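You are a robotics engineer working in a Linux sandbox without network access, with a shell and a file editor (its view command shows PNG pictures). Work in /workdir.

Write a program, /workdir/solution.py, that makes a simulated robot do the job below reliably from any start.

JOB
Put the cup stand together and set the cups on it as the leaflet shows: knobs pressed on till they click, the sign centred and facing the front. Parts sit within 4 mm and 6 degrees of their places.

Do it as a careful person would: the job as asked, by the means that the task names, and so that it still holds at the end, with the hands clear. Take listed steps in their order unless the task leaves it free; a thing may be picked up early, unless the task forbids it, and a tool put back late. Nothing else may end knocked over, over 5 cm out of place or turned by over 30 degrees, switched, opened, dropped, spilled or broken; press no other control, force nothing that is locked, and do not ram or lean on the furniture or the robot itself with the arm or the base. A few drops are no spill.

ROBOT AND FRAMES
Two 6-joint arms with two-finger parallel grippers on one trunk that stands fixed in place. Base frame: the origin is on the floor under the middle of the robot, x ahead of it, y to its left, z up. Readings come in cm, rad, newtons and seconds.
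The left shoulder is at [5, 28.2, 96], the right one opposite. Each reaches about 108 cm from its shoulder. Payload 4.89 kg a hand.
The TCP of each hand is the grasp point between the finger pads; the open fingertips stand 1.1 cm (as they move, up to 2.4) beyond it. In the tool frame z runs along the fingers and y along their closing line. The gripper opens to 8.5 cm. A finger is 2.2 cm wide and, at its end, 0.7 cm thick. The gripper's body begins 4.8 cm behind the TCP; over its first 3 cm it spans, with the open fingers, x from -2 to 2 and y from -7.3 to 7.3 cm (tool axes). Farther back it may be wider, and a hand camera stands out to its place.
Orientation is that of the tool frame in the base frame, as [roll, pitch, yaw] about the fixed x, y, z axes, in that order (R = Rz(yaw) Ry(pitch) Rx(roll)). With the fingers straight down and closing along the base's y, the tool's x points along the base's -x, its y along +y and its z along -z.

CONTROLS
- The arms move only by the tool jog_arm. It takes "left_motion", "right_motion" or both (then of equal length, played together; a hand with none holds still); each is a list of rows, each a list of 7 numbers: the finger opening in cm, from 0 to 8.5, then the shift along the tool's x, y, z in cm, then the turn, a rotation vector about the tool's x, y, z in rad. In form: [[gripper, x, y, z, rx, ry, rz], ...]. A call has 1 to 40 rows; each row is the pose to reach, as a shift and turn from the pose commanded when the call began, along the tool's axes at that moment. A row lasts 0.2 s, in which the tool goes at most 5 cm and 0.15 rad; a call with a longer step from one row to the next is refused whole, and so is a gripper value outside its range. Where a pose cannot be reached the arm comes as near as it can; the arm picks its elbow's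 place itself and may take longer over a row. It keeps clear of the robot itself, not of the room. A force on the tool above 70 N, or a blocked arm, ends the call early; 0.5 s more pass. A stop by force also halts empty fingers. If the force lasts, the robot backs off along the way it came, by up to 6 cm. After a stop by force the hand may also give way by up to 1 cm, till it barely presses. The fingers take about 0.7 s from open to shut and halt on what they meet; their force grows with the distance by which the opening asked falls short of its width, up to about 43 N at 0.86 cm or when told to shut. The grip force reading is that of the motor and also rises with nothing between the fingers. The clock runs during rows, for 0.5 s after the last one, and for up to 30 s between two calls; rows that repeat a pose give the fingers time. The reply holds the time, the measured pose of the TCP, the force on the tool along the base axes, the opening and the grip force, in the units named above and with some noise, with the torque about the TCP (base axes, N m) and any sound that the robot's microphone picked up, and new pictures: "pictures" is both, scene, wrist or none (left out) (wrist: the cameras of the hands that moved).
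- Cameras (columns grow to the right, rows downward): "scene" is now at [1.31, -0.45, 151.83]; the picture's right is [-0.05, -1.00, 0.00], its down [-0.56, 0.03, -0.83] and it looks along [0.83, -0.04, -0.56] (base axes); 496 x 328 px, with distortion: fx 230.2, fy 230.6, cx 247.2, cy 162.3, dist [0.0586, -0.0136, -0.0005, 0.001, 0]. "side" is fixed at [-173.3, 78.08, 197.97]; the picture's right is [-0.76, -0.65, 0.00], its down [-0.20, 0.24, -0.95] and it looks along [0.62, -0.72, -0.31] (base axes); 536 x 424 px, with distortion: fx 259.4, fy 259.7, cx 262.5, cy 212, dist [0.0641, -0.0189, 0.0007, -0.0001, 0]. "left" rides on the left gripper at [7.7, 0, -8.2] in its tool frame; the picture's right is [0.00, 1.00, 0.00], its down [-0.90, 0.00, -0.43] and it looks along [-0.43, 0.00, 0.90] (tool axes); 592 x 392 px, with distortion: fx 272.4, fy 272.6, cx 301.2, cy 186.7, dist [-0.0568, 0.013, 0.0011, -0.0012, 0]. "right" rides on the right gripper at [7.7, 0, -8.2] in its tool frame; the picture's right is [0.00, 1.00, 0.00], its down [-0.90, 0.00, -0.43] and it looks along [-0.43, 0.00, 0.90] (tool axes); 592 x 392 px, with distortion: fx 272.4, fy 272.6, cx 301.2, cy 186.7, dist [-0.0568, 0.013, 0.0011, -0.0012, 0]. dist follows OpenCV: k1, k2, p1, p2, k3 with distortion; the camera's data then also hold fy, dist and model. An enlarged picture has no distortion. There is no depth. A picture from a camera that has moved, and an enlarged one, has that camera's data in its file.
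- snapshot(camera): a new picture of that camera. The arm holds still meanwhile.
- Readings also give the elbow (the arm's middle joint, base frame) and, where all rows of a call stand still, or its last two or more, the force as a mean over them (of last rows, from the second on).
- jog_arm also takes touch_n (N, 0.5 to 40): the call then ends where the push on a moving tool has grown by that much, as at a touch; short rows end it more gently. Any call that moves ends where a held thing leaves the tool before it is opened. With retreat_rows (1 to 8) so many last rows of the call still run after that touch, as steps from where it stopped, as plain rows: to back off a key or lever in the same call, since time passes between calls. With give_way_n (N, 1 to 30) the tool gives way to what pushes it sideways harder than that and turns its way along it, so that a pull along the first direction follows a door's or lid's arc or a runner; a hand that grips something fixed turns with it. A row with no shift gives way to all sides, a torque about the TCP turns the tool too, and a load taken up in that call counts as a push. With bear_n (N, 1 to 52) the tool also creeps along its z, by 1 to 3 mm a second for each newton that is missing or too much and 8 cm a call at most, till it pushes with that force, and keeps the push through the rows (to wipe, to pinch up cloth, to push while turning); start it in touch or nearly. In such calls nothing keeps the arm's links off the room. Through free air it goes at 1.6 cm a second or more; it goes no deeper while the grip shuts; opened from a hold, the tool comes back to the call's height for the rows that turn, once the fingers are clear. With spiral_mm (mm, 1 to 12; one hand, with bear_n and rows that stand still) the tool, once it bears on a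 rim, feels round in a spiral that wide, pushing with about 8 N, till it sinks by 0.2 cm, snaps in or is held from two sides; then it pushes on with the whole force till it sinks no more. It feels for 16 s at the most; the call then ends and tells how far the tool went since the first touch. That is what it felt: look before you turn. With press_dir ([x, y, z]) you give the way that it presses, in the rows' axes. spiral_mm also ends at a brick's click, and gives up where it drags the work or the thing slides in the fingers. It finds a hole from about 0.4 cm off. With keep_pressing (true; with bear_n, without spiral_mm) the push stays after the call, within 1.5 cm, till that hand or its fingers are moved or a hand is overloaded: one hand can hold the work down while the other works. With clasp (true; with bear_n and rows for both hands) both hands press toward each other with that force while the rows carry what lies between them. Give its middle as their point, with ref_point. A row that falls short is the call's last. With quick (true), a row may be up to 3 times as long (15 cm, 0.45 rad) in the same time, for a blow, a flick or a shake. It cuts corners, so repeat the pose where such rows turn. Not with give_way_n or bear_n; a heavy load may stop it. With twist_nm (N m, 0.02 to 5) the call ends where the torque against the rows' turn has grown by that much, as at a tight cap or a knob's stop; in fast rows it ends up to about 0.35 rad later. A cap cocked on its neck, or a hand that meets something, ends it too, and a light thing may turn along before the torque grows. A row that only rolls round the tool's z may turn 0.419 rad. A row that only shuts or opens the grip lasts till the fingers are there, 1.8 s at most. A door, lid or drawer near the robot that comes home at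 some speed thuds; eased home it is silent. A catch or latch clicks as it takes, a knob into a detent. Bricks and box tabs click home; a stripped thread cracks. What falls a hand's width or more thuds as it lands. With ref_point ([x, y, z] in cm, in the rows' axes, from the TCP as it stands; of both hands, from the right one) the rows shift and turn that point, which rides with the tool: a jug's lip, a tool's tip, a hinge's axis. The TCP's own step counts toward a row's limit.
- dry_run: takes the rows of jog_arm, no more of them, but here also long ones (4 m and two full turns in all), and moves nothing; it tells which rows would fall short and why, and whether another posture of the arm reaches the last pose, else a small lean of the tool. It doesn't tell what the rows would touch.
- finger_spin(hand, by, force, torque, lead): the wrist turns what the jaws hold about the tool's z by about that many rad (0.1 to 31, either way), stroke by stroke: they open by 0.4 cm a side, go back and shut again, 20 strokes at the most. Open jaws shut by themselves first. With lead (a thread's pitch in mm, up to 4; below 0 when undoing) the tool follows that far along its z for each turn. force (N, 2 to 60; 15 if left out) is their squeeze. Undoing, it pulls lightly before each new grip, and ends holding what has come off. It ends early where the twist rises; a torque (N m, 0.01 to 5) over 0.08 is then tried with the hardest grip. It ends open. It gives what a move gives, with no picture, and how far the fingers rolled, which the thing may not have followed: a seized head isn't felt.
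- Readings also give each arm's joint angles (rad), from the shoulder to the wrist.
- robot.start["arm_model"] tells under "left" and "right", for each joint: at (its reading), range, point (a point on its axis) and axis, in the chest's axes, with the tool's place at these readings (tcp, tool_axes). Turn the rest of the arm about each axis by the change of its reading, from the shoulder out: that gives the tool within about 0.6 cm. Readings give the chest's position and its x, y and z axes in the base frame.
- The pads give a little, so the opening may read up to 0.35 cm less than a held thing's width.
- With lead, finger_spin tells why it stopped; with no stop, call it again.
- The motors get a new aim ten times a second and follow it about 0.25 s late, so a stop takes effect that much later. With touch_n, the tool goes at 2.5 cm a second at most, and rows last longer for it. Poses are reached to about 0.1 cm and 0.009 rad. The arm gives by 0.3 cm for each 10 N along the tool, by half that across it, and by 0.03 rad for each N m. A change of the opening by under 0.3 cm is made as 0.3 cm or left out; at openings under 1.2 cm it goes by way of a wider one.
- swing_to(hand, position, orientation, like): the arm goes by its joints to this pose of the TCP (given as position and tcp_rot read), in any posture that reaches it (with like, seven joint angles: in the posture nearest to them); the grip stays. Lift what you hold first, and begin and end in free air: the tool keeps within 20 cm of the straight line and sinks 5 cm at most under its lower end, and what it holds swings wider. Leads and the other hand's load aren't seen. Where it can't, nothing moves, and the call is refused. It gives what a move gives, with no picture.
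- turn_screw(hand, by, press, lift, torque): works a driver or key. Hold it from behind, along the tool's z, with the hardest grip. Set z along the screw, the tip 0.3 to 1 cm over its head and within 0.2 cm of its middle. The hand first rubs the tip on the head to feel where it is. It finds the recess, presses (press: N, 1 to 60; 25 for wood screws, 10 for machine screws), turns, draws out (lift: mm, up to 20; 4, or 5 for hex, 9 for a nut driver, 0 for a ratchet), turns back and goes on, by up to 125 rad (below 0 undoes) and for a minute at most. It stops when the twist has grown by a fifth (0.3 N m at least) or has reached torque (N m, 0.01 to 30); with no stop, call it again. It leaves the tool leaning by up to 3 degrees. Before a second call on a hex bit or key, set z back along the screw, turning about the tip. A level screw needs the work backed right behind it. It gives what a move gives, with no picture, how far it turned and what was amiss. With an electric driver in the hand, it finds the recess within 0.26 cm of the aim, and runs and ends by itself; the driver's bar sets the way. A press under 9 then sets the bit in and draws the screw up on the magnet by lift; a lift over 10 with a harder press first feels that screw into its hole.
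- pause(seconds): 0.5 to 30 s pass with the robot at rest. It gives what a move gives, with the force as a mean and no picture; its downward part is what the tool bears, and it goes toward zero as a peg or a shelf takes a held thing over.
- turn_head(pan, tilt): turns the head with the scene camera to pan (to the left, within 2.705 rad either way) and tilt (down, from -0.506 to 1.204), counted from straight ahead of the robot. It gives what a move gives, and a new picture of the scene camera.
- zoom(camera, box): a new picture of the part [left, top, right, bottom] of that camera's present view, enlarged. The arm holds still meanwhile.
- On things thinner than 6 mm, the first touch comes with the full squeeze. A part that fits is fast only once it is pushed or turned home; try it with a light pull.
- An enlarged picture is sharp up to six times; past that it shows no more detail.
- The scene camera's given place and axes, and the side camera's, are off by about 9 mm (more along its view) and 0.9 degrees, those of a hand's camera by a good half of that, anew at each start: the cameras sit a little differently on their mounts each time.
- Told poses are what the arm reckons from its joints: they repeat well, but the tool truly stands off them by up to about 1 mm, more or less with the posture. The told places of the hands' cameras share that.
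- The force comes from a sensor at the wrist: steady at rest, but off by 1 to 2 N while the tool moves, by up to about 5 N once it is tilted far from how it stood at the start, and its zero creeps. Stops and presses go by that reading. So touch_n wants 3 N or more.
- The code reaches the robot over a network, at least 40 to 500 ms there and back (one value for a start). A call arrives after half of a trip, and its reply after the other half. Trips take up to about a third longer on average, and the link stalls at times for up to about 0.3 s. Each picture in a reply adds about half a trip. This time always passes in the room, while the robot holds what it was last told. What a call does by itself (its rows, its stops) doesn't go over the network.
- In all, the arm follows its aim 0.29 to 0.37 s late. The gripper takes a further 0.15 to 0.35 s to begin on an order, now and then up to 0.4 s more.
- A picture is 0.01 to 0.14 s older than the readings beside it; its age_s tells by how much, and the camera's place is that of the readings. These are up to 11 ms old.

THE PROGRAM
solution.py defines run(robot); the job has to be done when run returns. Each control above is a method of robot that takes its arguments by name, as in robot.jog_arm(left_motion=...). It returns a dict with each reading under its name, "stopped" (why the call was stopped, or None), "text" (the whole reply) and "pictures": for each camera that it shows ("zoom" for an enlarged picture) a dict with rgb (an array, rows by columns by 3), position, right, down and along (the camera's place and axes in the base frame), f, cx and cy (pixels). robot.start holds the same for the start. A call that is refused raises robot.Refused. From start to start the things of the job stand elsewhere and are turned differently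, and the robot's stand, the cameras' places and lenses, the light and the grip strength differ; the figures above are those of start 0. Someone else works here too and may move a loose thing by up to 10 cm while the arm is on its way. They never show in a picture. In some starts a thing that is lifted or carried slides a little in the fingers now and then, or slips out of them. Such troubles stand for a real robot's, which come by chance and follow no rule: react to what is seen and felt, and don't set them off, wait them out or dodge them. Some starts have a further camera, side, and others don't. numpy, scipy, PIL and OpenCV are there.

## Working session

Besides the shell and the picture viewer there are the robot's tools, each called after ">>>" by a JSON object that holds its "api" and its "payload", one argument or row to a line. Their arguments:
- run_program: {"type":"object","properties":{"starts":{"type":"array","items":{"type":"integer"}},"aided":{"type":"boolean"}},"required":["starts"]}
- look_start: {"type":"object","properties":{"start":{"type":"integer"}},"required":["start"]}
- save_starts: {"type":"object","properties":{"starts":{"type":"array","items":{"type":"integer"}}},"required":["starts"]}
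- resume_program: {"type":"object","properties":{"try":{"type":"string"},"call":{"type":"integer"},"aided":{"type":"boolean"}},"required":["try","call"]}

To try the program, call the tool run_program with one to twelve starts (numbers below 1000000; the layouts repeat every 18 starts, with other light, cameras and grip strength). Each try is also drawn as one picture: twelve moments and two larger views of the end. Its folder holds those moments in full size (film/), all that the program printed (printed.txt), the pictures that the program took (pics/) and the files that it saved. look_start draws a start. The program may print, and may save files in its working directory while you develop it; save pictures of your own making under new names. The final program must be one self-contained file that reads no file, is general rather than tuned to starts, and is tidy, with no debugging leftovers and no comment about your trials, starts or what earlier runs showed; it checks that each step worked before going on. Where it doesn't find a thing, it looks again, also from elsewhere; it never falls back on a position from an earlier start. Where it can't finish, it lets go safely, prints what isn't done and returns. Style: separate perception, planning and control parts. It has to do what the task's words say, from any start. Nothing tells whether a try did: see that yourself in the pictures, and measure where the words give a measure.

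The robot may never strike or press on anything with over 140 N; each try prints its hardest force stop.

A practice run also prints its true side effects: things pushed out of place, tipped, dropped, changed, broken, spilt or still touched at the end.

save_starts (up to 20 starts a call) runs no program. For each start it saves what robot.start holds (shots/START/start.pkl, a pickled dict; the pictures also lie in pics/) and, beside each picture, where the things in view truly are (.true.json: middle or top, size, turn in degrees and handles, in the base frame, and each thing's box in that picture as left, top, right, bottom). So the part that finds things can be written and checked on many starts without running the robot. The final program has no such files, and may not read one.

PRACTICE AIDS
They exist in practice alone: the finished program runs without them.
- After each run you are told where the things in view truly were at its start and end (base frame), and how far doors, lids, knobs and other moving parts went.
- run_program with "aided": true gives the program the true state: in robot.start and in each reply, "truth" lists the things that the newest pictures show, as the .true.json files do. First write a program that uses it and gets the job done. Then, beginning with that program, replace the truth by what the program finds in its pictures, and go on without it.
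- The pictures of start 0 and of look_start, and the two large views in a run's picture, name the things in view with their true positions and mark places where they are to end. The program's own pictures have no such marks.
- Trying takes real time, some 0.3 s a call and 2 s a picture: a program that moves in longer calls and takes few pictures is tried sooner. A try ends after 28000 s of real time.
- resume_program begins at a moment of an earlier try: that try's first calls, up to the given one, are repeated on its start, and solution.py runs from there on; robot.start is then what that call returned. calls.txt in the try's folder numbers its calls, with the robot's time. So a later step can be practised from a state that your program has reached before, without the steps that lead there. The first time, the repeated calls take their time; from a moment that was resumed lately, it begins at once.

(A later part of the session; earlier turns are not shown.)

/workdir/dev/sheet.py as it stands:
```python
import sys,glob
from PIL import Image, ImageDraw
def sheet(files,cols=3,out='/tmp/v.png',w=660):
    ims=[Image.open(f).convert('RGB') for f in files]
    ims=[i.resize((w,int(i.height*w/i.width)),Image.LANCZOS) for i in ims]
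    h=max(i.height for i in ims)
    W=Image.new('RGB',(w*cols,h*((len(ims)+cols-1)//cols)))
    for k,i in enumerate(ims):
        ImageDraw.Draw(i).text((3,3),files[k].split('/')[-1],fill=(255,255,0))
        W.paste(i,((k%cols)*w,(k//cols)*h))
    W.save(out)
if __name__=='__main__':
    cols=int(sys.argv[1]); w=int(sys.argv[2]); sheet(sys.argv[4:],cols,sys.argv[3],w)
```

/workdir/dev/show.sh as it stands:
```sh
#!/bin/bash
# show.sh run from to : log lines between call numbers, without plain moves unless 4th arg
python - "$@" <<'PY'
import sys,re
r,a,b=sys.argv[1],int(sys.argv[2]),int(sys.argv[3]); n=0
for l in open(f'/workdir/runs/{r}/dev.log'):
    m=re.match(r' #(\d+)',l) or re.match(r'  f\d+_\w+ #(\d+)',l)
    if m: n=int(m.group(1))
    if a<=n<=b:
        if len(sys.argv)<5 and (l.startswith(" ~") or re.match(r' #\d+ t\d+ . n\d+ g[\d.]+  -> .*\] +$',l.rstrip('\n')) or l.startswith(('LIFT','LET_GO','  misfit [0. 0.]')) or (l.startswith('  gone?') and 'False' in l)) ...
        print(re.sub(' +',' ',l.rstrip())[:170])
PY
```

View /tmp/s.png

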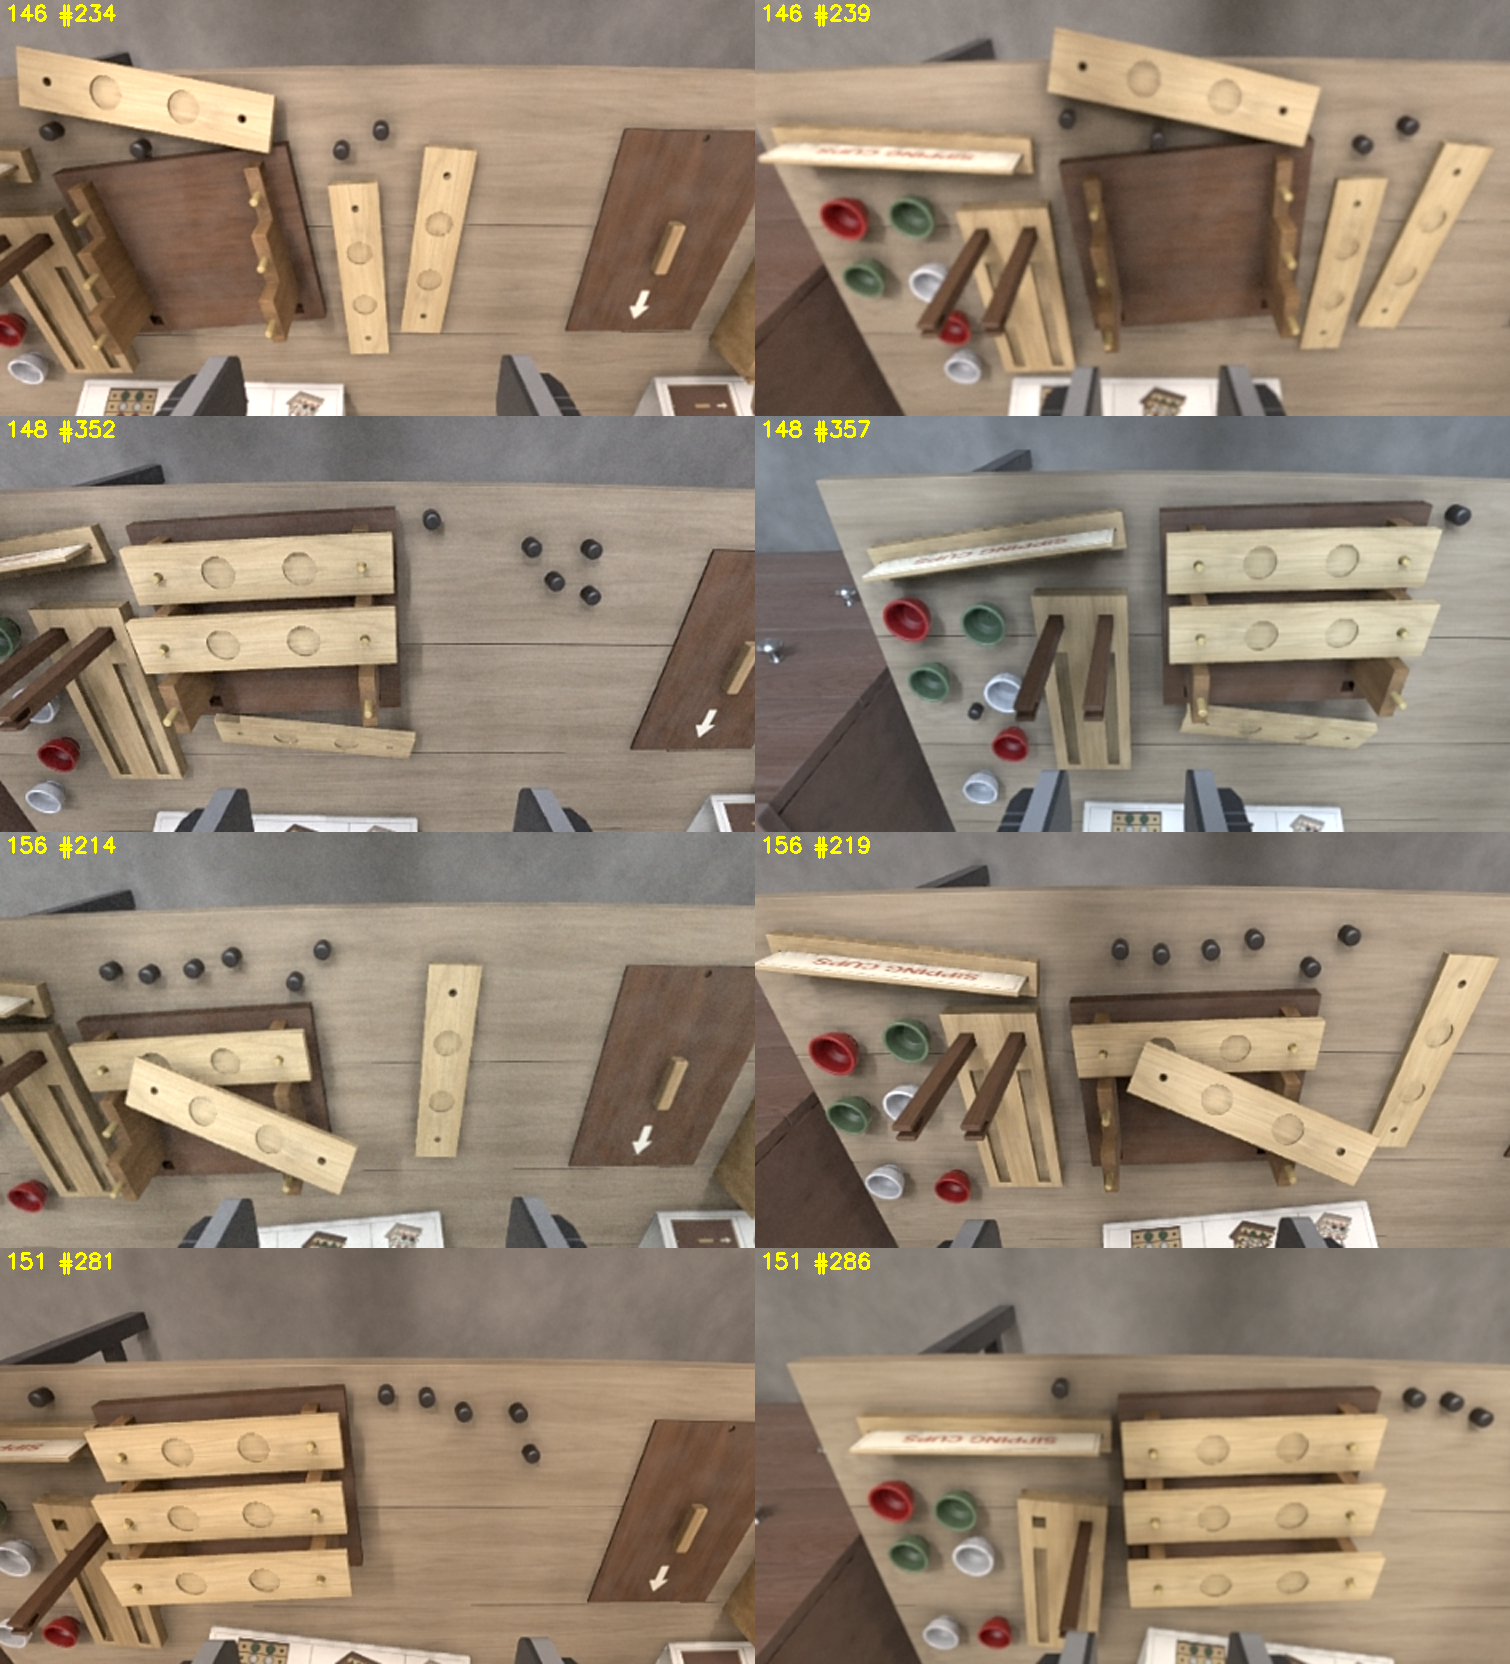

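```bash
cd /workdir/dev; ./show.sh 022_start153 96 145 | grep -v -E "_cup|_shelf" | head -50; echo; ./show.sh 022_start149 114 128 all| head -30; echo; ./show.sh 021_start115 50 64 all | head -30
```

```text
 #99 t291 r n15 g0.0 {'touch_n': 5.0} -> [ 77.15 -38.84 75.61] op 1.76 F [0.1, 0.5, 0.3] T [-0.07, 0.03, 0.01] stopped in row 15 (right hand): TOUCH
 f013_knob #102 sup 1.00/1.00 n 24 d [-0.01 -0.06 0. 0. 0. 3.22] OK
SET_ASIDE knob right cost 0.8 grip [0. 0. 2.64] tilt 0.00
TAKE knob right cost 0.8 grip [0. 0. 2.64] tilt 0.00
 #104 t310 r n12 g3.5 {'touch_n': 12.5} -> [ 70.62 -15.35 80.14] op 3.47 F [0.3, 0.3, 1.3] T [-0.02, 0.04, 0.01]
 f014_knob #105 sup 1.00/1.00 n 24 d [-0.14 -0.06 0. 0. 0. -0.16] OK
 #107 t315 r n7 g3.5 {'touch_n': 5.0} -> [ 70.53 -15.42 75.57] op 3.47 F [0.2, 0.0, 0.3] T [0.01, 0.02, -0.01]
PUT_DOWN [ 76.4 -42.8 72.99]
 #111 t335 r n9 g0.0 {'touch_n': 12.5} -> [ 76.4 -42.78 76.97] op 1.44 F [0.6, 0.0, 0.8] T [0.01, 0.08, 0.0]
 f015_heldknob #112 sup 0.64/0.54 n 6 d [-0.18 -0.01 -0.06 0. -5.44 0. ] OK
 #115 t344 r n15 g0.0 {'touch_n': 5.0} -> [ 76.41 -42.83 75.32] op 1.44 F [-1.0, 0.8, 4.6] T [-0.09, 0.06, 0.03]
SETBACK the knob cannot be set down
LAY_DOWN
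PUT_DOWN [ 70.48 -15.41 72.99]
 #119 t362 r n12 g0.0 {'touch_n': 12.5} -> [ 70.51 -15.41 78.27] op 1.44 F [0.8, 0.8, -0.2] T [-0.1, 0.1, -0.01]
 f016_heldknob #120 sup 0.58/0.47 n 6 d [ 0.02 -0.01 0.01 -0. 0. 0. ] OK
 #124 t373 r n27 g0.0 {'touch_n': 5.0} -> [ 70.46 -15.38 75.32] op 1.4 F [0.0, 0.8, 0.1] T [-0.11, -0.01, 0.02] stopped in row 27 (right hand): TOUCH
LAY_DOWN
LOOK_AGAIN
 f017_base #136 sup 0.96/0.95 n 962 d [ 0.11 -0. 0. 0. 0. 0. ] OK
 f018_rack #136 sup 0.75/0.69 n 1336 d [-0.01 0.04 0. 0. 0. 0.09] OK
 f019_signholder #136 sup 0.60/0.56 n 480 d [0.03 0.02 0. 0. 0. 0.06] OK
 f029_knob #136 sup 0.99/0.96 n 72 d [ 0.07 -0.11 0. 0. 0. -0.78] OK
 f030_knob #136 sup 0.96/0.91 n 72 d [ 0.1 -0.06 0. 0. 0. 0.73] OK
 f031_knob #136 sup 0.92/0.82 n 72 d [ 0.01 -0. 0. 0. 0. -0.23] OK
 f032_knob #136 sup 0.86/0.60 n 65 d [ 0.04 -0.05 0. 0. 0. 0.58] OK
 f033_knob #136 sup 0.16/0.11 n 96 d [ 0.54 -0.25 0. 0. 0. -0.01] BAD
 gone? knob [ 70.48 -15.41 72.99] 0.12 96 True
 f034_knob #136 sup 0.96/0.94 n 72 d [-0.01 -0.09 0. 0. 0. 0.61] OK
SEARCH
FIND_STRAYS knob [-10. 4.5 12.4]
 f035_knob #142 sup 0.55/0.44 n 69 d [ 0.64 -0.71 1.22 -88.64 58.14 88.66] OK
 f036_knob #142 sup 0.55/0.46 n 69 d [-0.02 0.02 -0.01 1.06 1.55 0.25] BAD
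 identify knob [ 67.5 -20.61 72.67 1.54 -2.55 -0.99] -> [ 68.07 -21.36 73.9 -88.44 55.93 86.08] True
 face 0.3283950686454773
 f037_sign #144 sup 1.00/1.00 n 110 d [-0.04 0.01 0. 0. 0. -0.06] OK
 things 23 missing [] empty 20
FILL side [-10. -1.5 1.2]
PLACE_BASE
SETBACK a knob cannot be set aside
LAY_DOWN
LAY_DOWN
LOOK_AGAIN

 #114 t311 r n15 g0.0 {'touch_n': 5.0} -> [ 68.01 -28.79 75.65] op 1.77 F [0.2, 0.5, 0.4] T [-0.05, 0.03, 0.01] stopped in row 15 (right hand): TOUCH
 #115 t312 r n1 g3.5 -> [ 68.01 -28.79 75.65] op 3.48 F [0.2, 0.4, -0.1] T [-0.06, 0.02, 0.01]
 #116 t314 r n6 g3.5 -> [ 67.98 -28.78 80.14] op 3.48 F [-0.2, 0.6, -1.2] T [-0.1, -0.02, 0.0]
 f016_knob #117 sup 1.00/1.00 n 24 d [-0.03 -0.01 0. 0. 0. -4.21] OK
SET_ASIDE knob right cost 0.2 grip [0. 0. 2.64] tilt 0.00
TAKE knob right cost 0.2 grip [0. 0. 2.64] tilt 0.00
 #118 t323 r n25 g3.5 -> [ 79.26 -22.32 80.22] op 3.48 F [0.1, 0.6, -0.5] T [-0.1, 0.01, 0.0]
 f017_knob #119 sup 1.00/1.00 n 24 d [-0.04 -0.02 0. 0. 0. 0.7 ] OK
 #120 t325 r n3 g3.5 -> [ 79.14 -22.32 78.71] op 3.48 F [0.1, 0.3, -0.2] T [-0.06, 0.01, 0.01]
 #121 t326 r n6 g3.5 {'touch_n': 5.0} -> [ 79.17 -22.36 75.77] op 3.48 F [0.3, 0.1, -0.2] T [-0.02, 0.04, 0.01]
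 #122 t328 r n1 g0.0 -> [ 79.16 -22.36 75.77] op 1.77 F [0.3, 0.4, 0.1] T [-0.06, 0.04, 0.0]
LIFT
 #123 t330 r n7 g0.0 -> [ 79.18 -22.37 78.74] op 1.77 F [0.4, 0.5, -0.6] T [-0.07, 0.06, 0.0]
PUT_DOWN [ 73.6 -54. 73.08]
 #124 t338 r n35 g0.0 -> [ 73.54 -53.93 84.65] op 1.37 F [0.2, 0.1, -0.3] T [-0.03, 0.04, 0.0]
 #125 t342 r n6 g0.0 {'touch_n': 12.5} -> [ 73.61 -54.08 77.1 ] op 1.37 F [0.1, 0.5, 0.0] T [-0.08, 0.03, 0.01]
SETBACK the knob has left the fingers
LAY_DOWN
 #127 t343 r n1 g0.0 -> [ 73.6 -54.07 77.1 ] op 1.37 F [0.1, 0.4, 0.0] T [-0.07, 0.02, 0.01]
 #128 t344 r n1 g3.5 -> [ 73.6 -54.07 77.1 ] op 3.55 F [0.2, 0.4, 0.3] T [-0.07, 0.04, 0.01]

 f004_knob #50 sup 0.99/0.99 n 24 d [-0.05 -0.02 0. 0. 0. -0.45] OK
SET_ASIDE knob left cost 0.2 grip [0. 0. 2.64] tilt 0.00
TAKE knob left cost 0.2 grip [0. 0. 2.64] tilt 0.00
 #51 t144 l n12 g3.5 -> [69.66 -2.87 80.05] op 3.47 F [-0.3, 0.7, -0.5] T [-0.09, -0.02, 0.02]
 f005_knob #52 sup 1.00/1.00 n 24 d [-0.02 0.19 0. 0. 0. 3.36] OK
 #53 t145 l n3 g3.5 -> [69.66 -2.74 78.66] op 3.47 F [-0.1, 0.3, 0.5] T [-0.03, 0.01, 0.01]
 #54 t147 l n6 g3.5 {'touch_n': 5.0} -> [69.68 -2.65 75.67] op 3.47 F [-0.6, -0.3, -0.3] T [0.05, -0.08, 0.02]
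 #55 t149 l n1 g0.0 -> [69.68 -2.65 75.67] op 1.77 F [0.1, -0.2, 0.1] T [0.04, 0.02, 0.02]
LIFT
 #56 t151 l n7 g0.0 -> [69.69 -2.69 78.67] op 1.67 F [0.1, -0.2, -0.3] T [0.05, 0.01, 0.01]
PUT_DOWN [67.6 9.6 73.03]
 #57 t154 l n13 g0.0 -> [67.71 9.59 81.68] op 1.67 F [-0.5, -0.6, 0.0] T [0.1, -0.06, 0.0]
 #58 t157 l n3 g0.0 {'touch_n': 12.5} -> [67.6 9.63 76.98] op 1.67 F [0.0, -0.2, 0.1] T [0.04, 0.0, 0.01]
 f006_heldknob #59 sup 0.33/0.24 n 8 d [-0. 0. 0. -0. 0. -0.] BAD
 #60 t159 l n2 g0.0 -> [67.61 9.63 76.99] op 1.67 F [-0.1, 0.0, -0.1] T [0.01, -0.01, 0.02]
 #61 t163 l n15 g0.0 {'touch_n': 5.0} -> [67.63 9.61 75.39] op 1.67 F [-0.5, 0.3, 4.1] T [0.03, 0.04, 0.02]
SETBACK the knob cannot be set down
 #62 t164 l n1 g0.0 -> [67.63 9.61 75.39] op 1.67 F [-1.9, 0.7, 6.7] T [0.11, 0.05, 0.01]
 #63 t165 l n4 g0.0 -> [67.56 9.61 78.14] op 1.67 F [-0.4, 0.1, -0.8] T [0.0, -0.04, 0.0]
PUT_DOWN [69.66 -2.7 73.03]
 #64 t169 l n13 g0.0 -> [69.7 -2.7 81.35] op 1.67 F [-0.2, 0.3, 0.0] T [-0.03, -0.02, 0.02]
```

```bash
cd /workdir/runs; python ../dev/sheet.py 3 600 /tmp/s.png 022_start153/f012_heldknob.jpg 022_start153/f015_heldknob.jpg 022_start153/f016_heldknob.jpg 021_start115/f006_heldknob.jpg 022_start153/f035_knob.jpg 021_start130/f006_heldknob.jpg; ../dev/show.sh 022_start153 107 112 all;  ../dev/show.sh 022_start149 128 160 | grep -v -E "_cup|_shelf" | head -30
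```

```text
 #107 t315 r n7 g3.5 {'touch_n': 5.0} -> [ 70.53 -15.42 75.57] op 3.47 F [0.2, 0.0, 0.3] T [0.01, 0.02, -0.01]
 #108 t316 r n1 g0.0 -> [ 70.52 -15.42 75.59] op 1.76 F [0.5, 0.2, 0.9] T [-0.01, 0.07, 0.0]
LIFT
 #109 t319 r n7 g0.0 -> [ 70.5 -15.42 78.59] op 1.76 F [0.5, 0.4, -0.1] T [-0.05, 0.07, -0.02]
PUT_DOWN [ 76.4 -42.8 72.99]
 #110 t328 r n38 g0.0 -> [ 76.42 -42.7 92.64] op 1.44 F [0.0, 0.6, 0.5] T [-0.1, 0.0, -0.01]
 #111 t335 r n9 g0.0 {'touch_n': 12.5} -> [ 76.4 -42.78 76.97] op 1.44 F [0.6, 0.0, 0.8] T [0.01, 0.08, 0.0]
 f015_heldknob #112 sup 0.64/0.54 n 6 d [-0.18 -0.01 -0.06 0. -5.44 0. ] OK
LAY_DOWN
LOOK_AGAIN
 f018_base #139 sup 0.93/0.88 n 893 d [0.01 0.01 0. 0. 0. 0.03] OK
 f019_rack #139 sup 0.88/0.86 n 1088 d [-0.04 0.01 0. 0. 0. 0.19] OK
 f020_signholder #139 sup 0.66/0.61 n 421 d [ 0.09 -0.05 0. 0. 0. 0.41] OK
 f030_knob #139 sup 1.00/1.00 n 72 d [0.02 0.03 0. 0. 0. 0.17] OK
 f031_knob #139 sup 1.00/1.00 n 69 d [-0. 0.01 0. 0. 0. -2.13] OK
 f032_knob #139 sup 1.00/1.00 n 72 d [-0.01 -0.08 0. 0. 0. -1.5 ] OK
 f033_knob #139 sup 1.00/1.00 n 72 d [-0.03 0. 0. 0. 0. 1.78] OK
 f034_knob #139 sup 0.99/0.96 n 72 d [ 0.01 0.04 0. 0. 0. -2.47] OK
SEARCH
FIND_STRAYS knob [-10. 4.5 12.4]
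 f035_knob #145 sup 0.90/0.84 n 72 d [-0.03 0.04 0.14 1.38 1.87 -0.71] OK
 f036_knob #145 sup 0.90/0.84 n 72 d [-0.01 0.01 0.01 0.51 0.26 2.25] OK
 identify knob [ 74.22 -53.38 72.93 -2.34 -4.03 0.05] -> [ 74.17 -53.32 73.07 -0.46 -1.9 1.61] True
 face 0.3703727722167969
 f037_sign #147 sup 1.00/1.00 n 110 d [-0.09 0.04 0. 0. 0. -0.4 ] OK
 things 23 missing [] empty 20
FILL side [-10. -1.5 1.2]
PLACE_BASE
TAKE base right cost 3.0 grip [-12.16 -8. 3.85] tilt 0.00
 #149 t427 r n12 g3.5 {'touch_n': 12.5} -> [86.44 -0.37 81.52] op 3.55 F [0.2, 0.2, -0.4] T [-0.05, 0.03, 0.01]
 f038_base #150 sup 0.96/0.95 n 103 d [-0.04 -0.39 0. 0. 0. 0.26] OK
 #152 t431 r n6 g3.5 {'touch_n': 5.0} -> [86.09 -0.33 76.88] op 3.55 F [0.4, 0.4, -0.3] T [-0.07, 0.06, 0.02]
 f039_base #160 sup 0.97/0.92 n 434 d [-0.35 1.89 0. 0. 0. 2.81] OK
BRING side right cost 2.7 grip [-0. 3.82 9.07] tilt 0.30 side [-10. -1.5 1.2]
TAKE side right cost 2.7 grip [-0. 3.82 9.07] tilt 0.30
```

View /tmp/s.png

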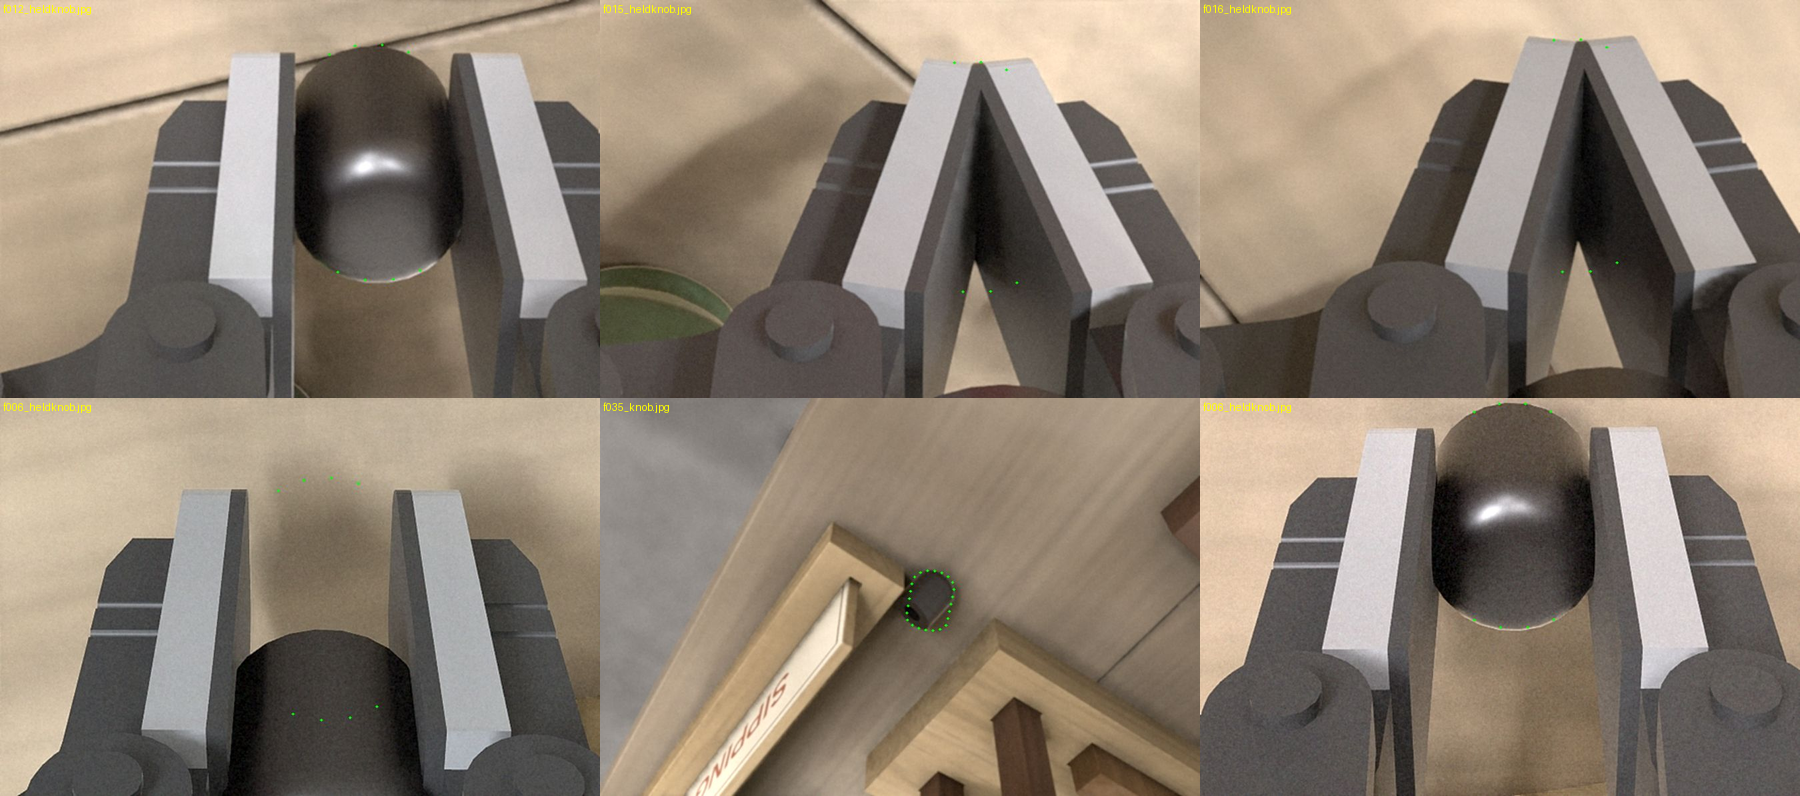

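```bash
cd /workdir/runs; python - <<'E'
import re,glob
for f in sorted(glob.glob('0[12]*/dev.log')):
    if int(f[:3])<14: continue
    name=None; op0=None; seen=False
    for l in open(f):
        if l.startswith('TAKE'): name=l.split()[1] if l.split()[2] in('left','right') else l.split()[2]; op0=None; seen=False; n0=None
        m=re.match(r' #(\d+) t(\d+) . n(\d+) g0.0.* op ([\d.]+)',l)
        if m and name in('knob','cup'):
            op=float(m.group(4))
            if op0 is None: op0=op; n0=int(m.group(1))
            elif abs(op-op0)>.075 and not seen: seen=True; print(f[:12],name,m.group(1),'+',int(m.group(1))-n0,op0,op)
E
python ../dev/sheet.py 3 500 /tmp/s.png $(for x in "016_start115 94" "018_start117 345" "018_start117 456"; do set -- $x; echo $1/$(grep "held.* #$2 " $1/dev.log | awk '{print $1}').jpg; done); ../dev/show.sh 018_start117 340 372 | grep -v -E "_cup|_shelf" | head -24
```

```text
016_start115 cup 428 + 2 4.96 4.83
016_start121 cup 419 + 7 4.92 4.83
018_start117 knob 342 + 2 1.76 1.48
020_start136 cup 601 + 2 4.96 4.88
021_start115 knob 56 + 1 1.77 1.67
022_start149 knob 124 + 2 1.77 1.37
022_start153 knob 110 + 2 1.76 1.44
 #344 t842 r n3 g0.0 {'touch_n': 12.5} -> [84.96 -5.65 86.84] op 1.48 F [-0.5, 0.2, 0.0]
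LINE_UP knob [10. -1.5 8.9]
 f112_heldknob #345 sup 0.16/0.13 n 6 d [ 0. -0. 0. 0. 0. 0.] BAD
LOOK_FROM_HIGHER knob [10. -1.5 8.9]
 f113_heldknob #347 sup 0.14/0.11 n 6 d [ 0. -0. 0. -0. -0. -0.] BAD
SETBACK the knob and its seat cannot be made out
LAY_DOWN
PUT_DOWN [65.16 19.61 73.1 ]
 #351 t861 r n8 g0.0 {'touch_n': 12.5} -> [65.14 19.62 78.74] op 1.44 F [-0.3, 1.1, 0.0]
 f114_heldknob #352 sup 0.46/0.35 n 6 d [-0.44 0.01 0.36 -0. -2.33 -0. ] OK
 #354 t867 r n17 g0.0 {'touch_n': 5.0} -> [64.83 19.42 75.73] op 1.44 F [0.2, 0.7, -0.2]
LAY_DOWN
LOOK_AGAIN
 f115_base #366 sup 0.85/0.83 n 1909 d [0.05 0.07 0. 0. 0. 0.16] OK
 f116_rack #366 sup 0.93/0.91 n 704 d [ 0.03 -0. 0. 0. 0. -0.05] OK
 f117_signholder #366 sup 0.65/0.57 n 350 d [ 0.01 -0.03 0. 0. 0. 0.01] OK
 f118_knob #366 sup 1.00/1.00 n 59 d [-0.01 -0. 0. 0. 0. -0.55] OK
 f119_knob #366 sup 0.35/0.31 n 72 d [-0.36 -0.59 0. 0. 0. -0.89] BAD
 gone? knob [65.16 19.61 73.1 ] 0.32 72 True
 f120_knob #366 sup 1.00/1.00 n 72 d [-0.02 -0.02 0. 0. 0. 0.29] OK
SEARCH
FIND_STRAYS knob [-10. 4.5 12.4]
```

View /tmp/s.png

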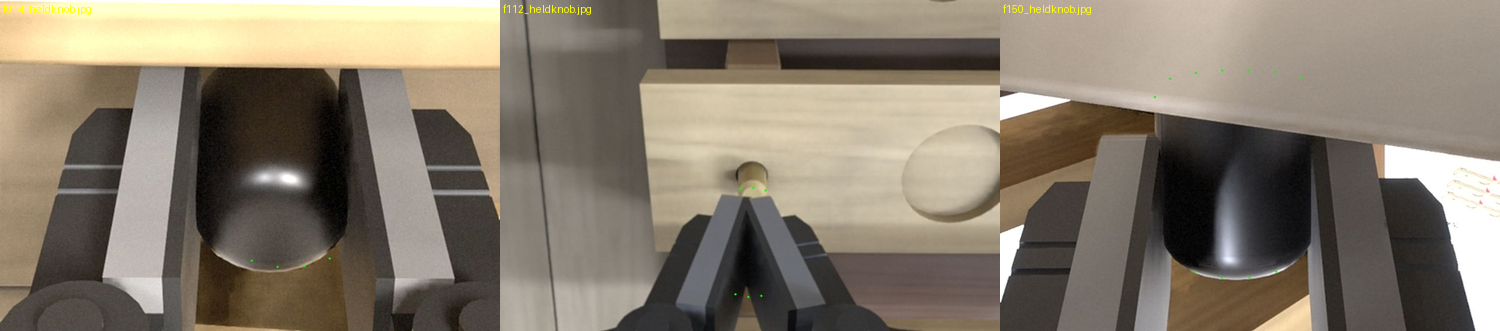

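```bash
cd /workdir/dev; wc -l src/*.py wrap.py; cat mk.sh; ls /workdir; ls /workdir/dev
```

```text
   331 src/a_geometry.py
   190 src/b_parts.py
    61 src/c_picture.py
   127 src/d1_fit.py
   193 src/d2_search.py
   362 src/d3_scene.py
   134 src/e_arm.py
   367 src/f1_grips.py
    35 src/f2_views.py
   115 src/g_control.py
   447 src/h_job.py
   126 wrap.py
  2488 total
#!/bin/bash
cd /workdir
if [ "$1" = final ]; then cat dev/src/*.py > solution.py; else cat dev/src/*.py dev/wrap.py $1 > solution.py; fi
python -m py_compile solution.py && python -m pyflakes solution.py 2>/dev/null | grep -v "imported but\|redefinition" | head; wc -l solution.py
__pycache__
dev
pics
runs
shots
solution.py
start0
cal0.py
collect.py
drop.py
exp1.py
exp_head.py
fit0.py
lib0.py
meas.py
meas2.py
meas3.py
mk.sh
off.py
res.py
scenes.pkl
sheet.py
show.sh
src
stats.py
sub.py
t_cal.py
t_col.py
t_fallen.py
t_plan.py
t_search.py
util.py
wrap.py
```

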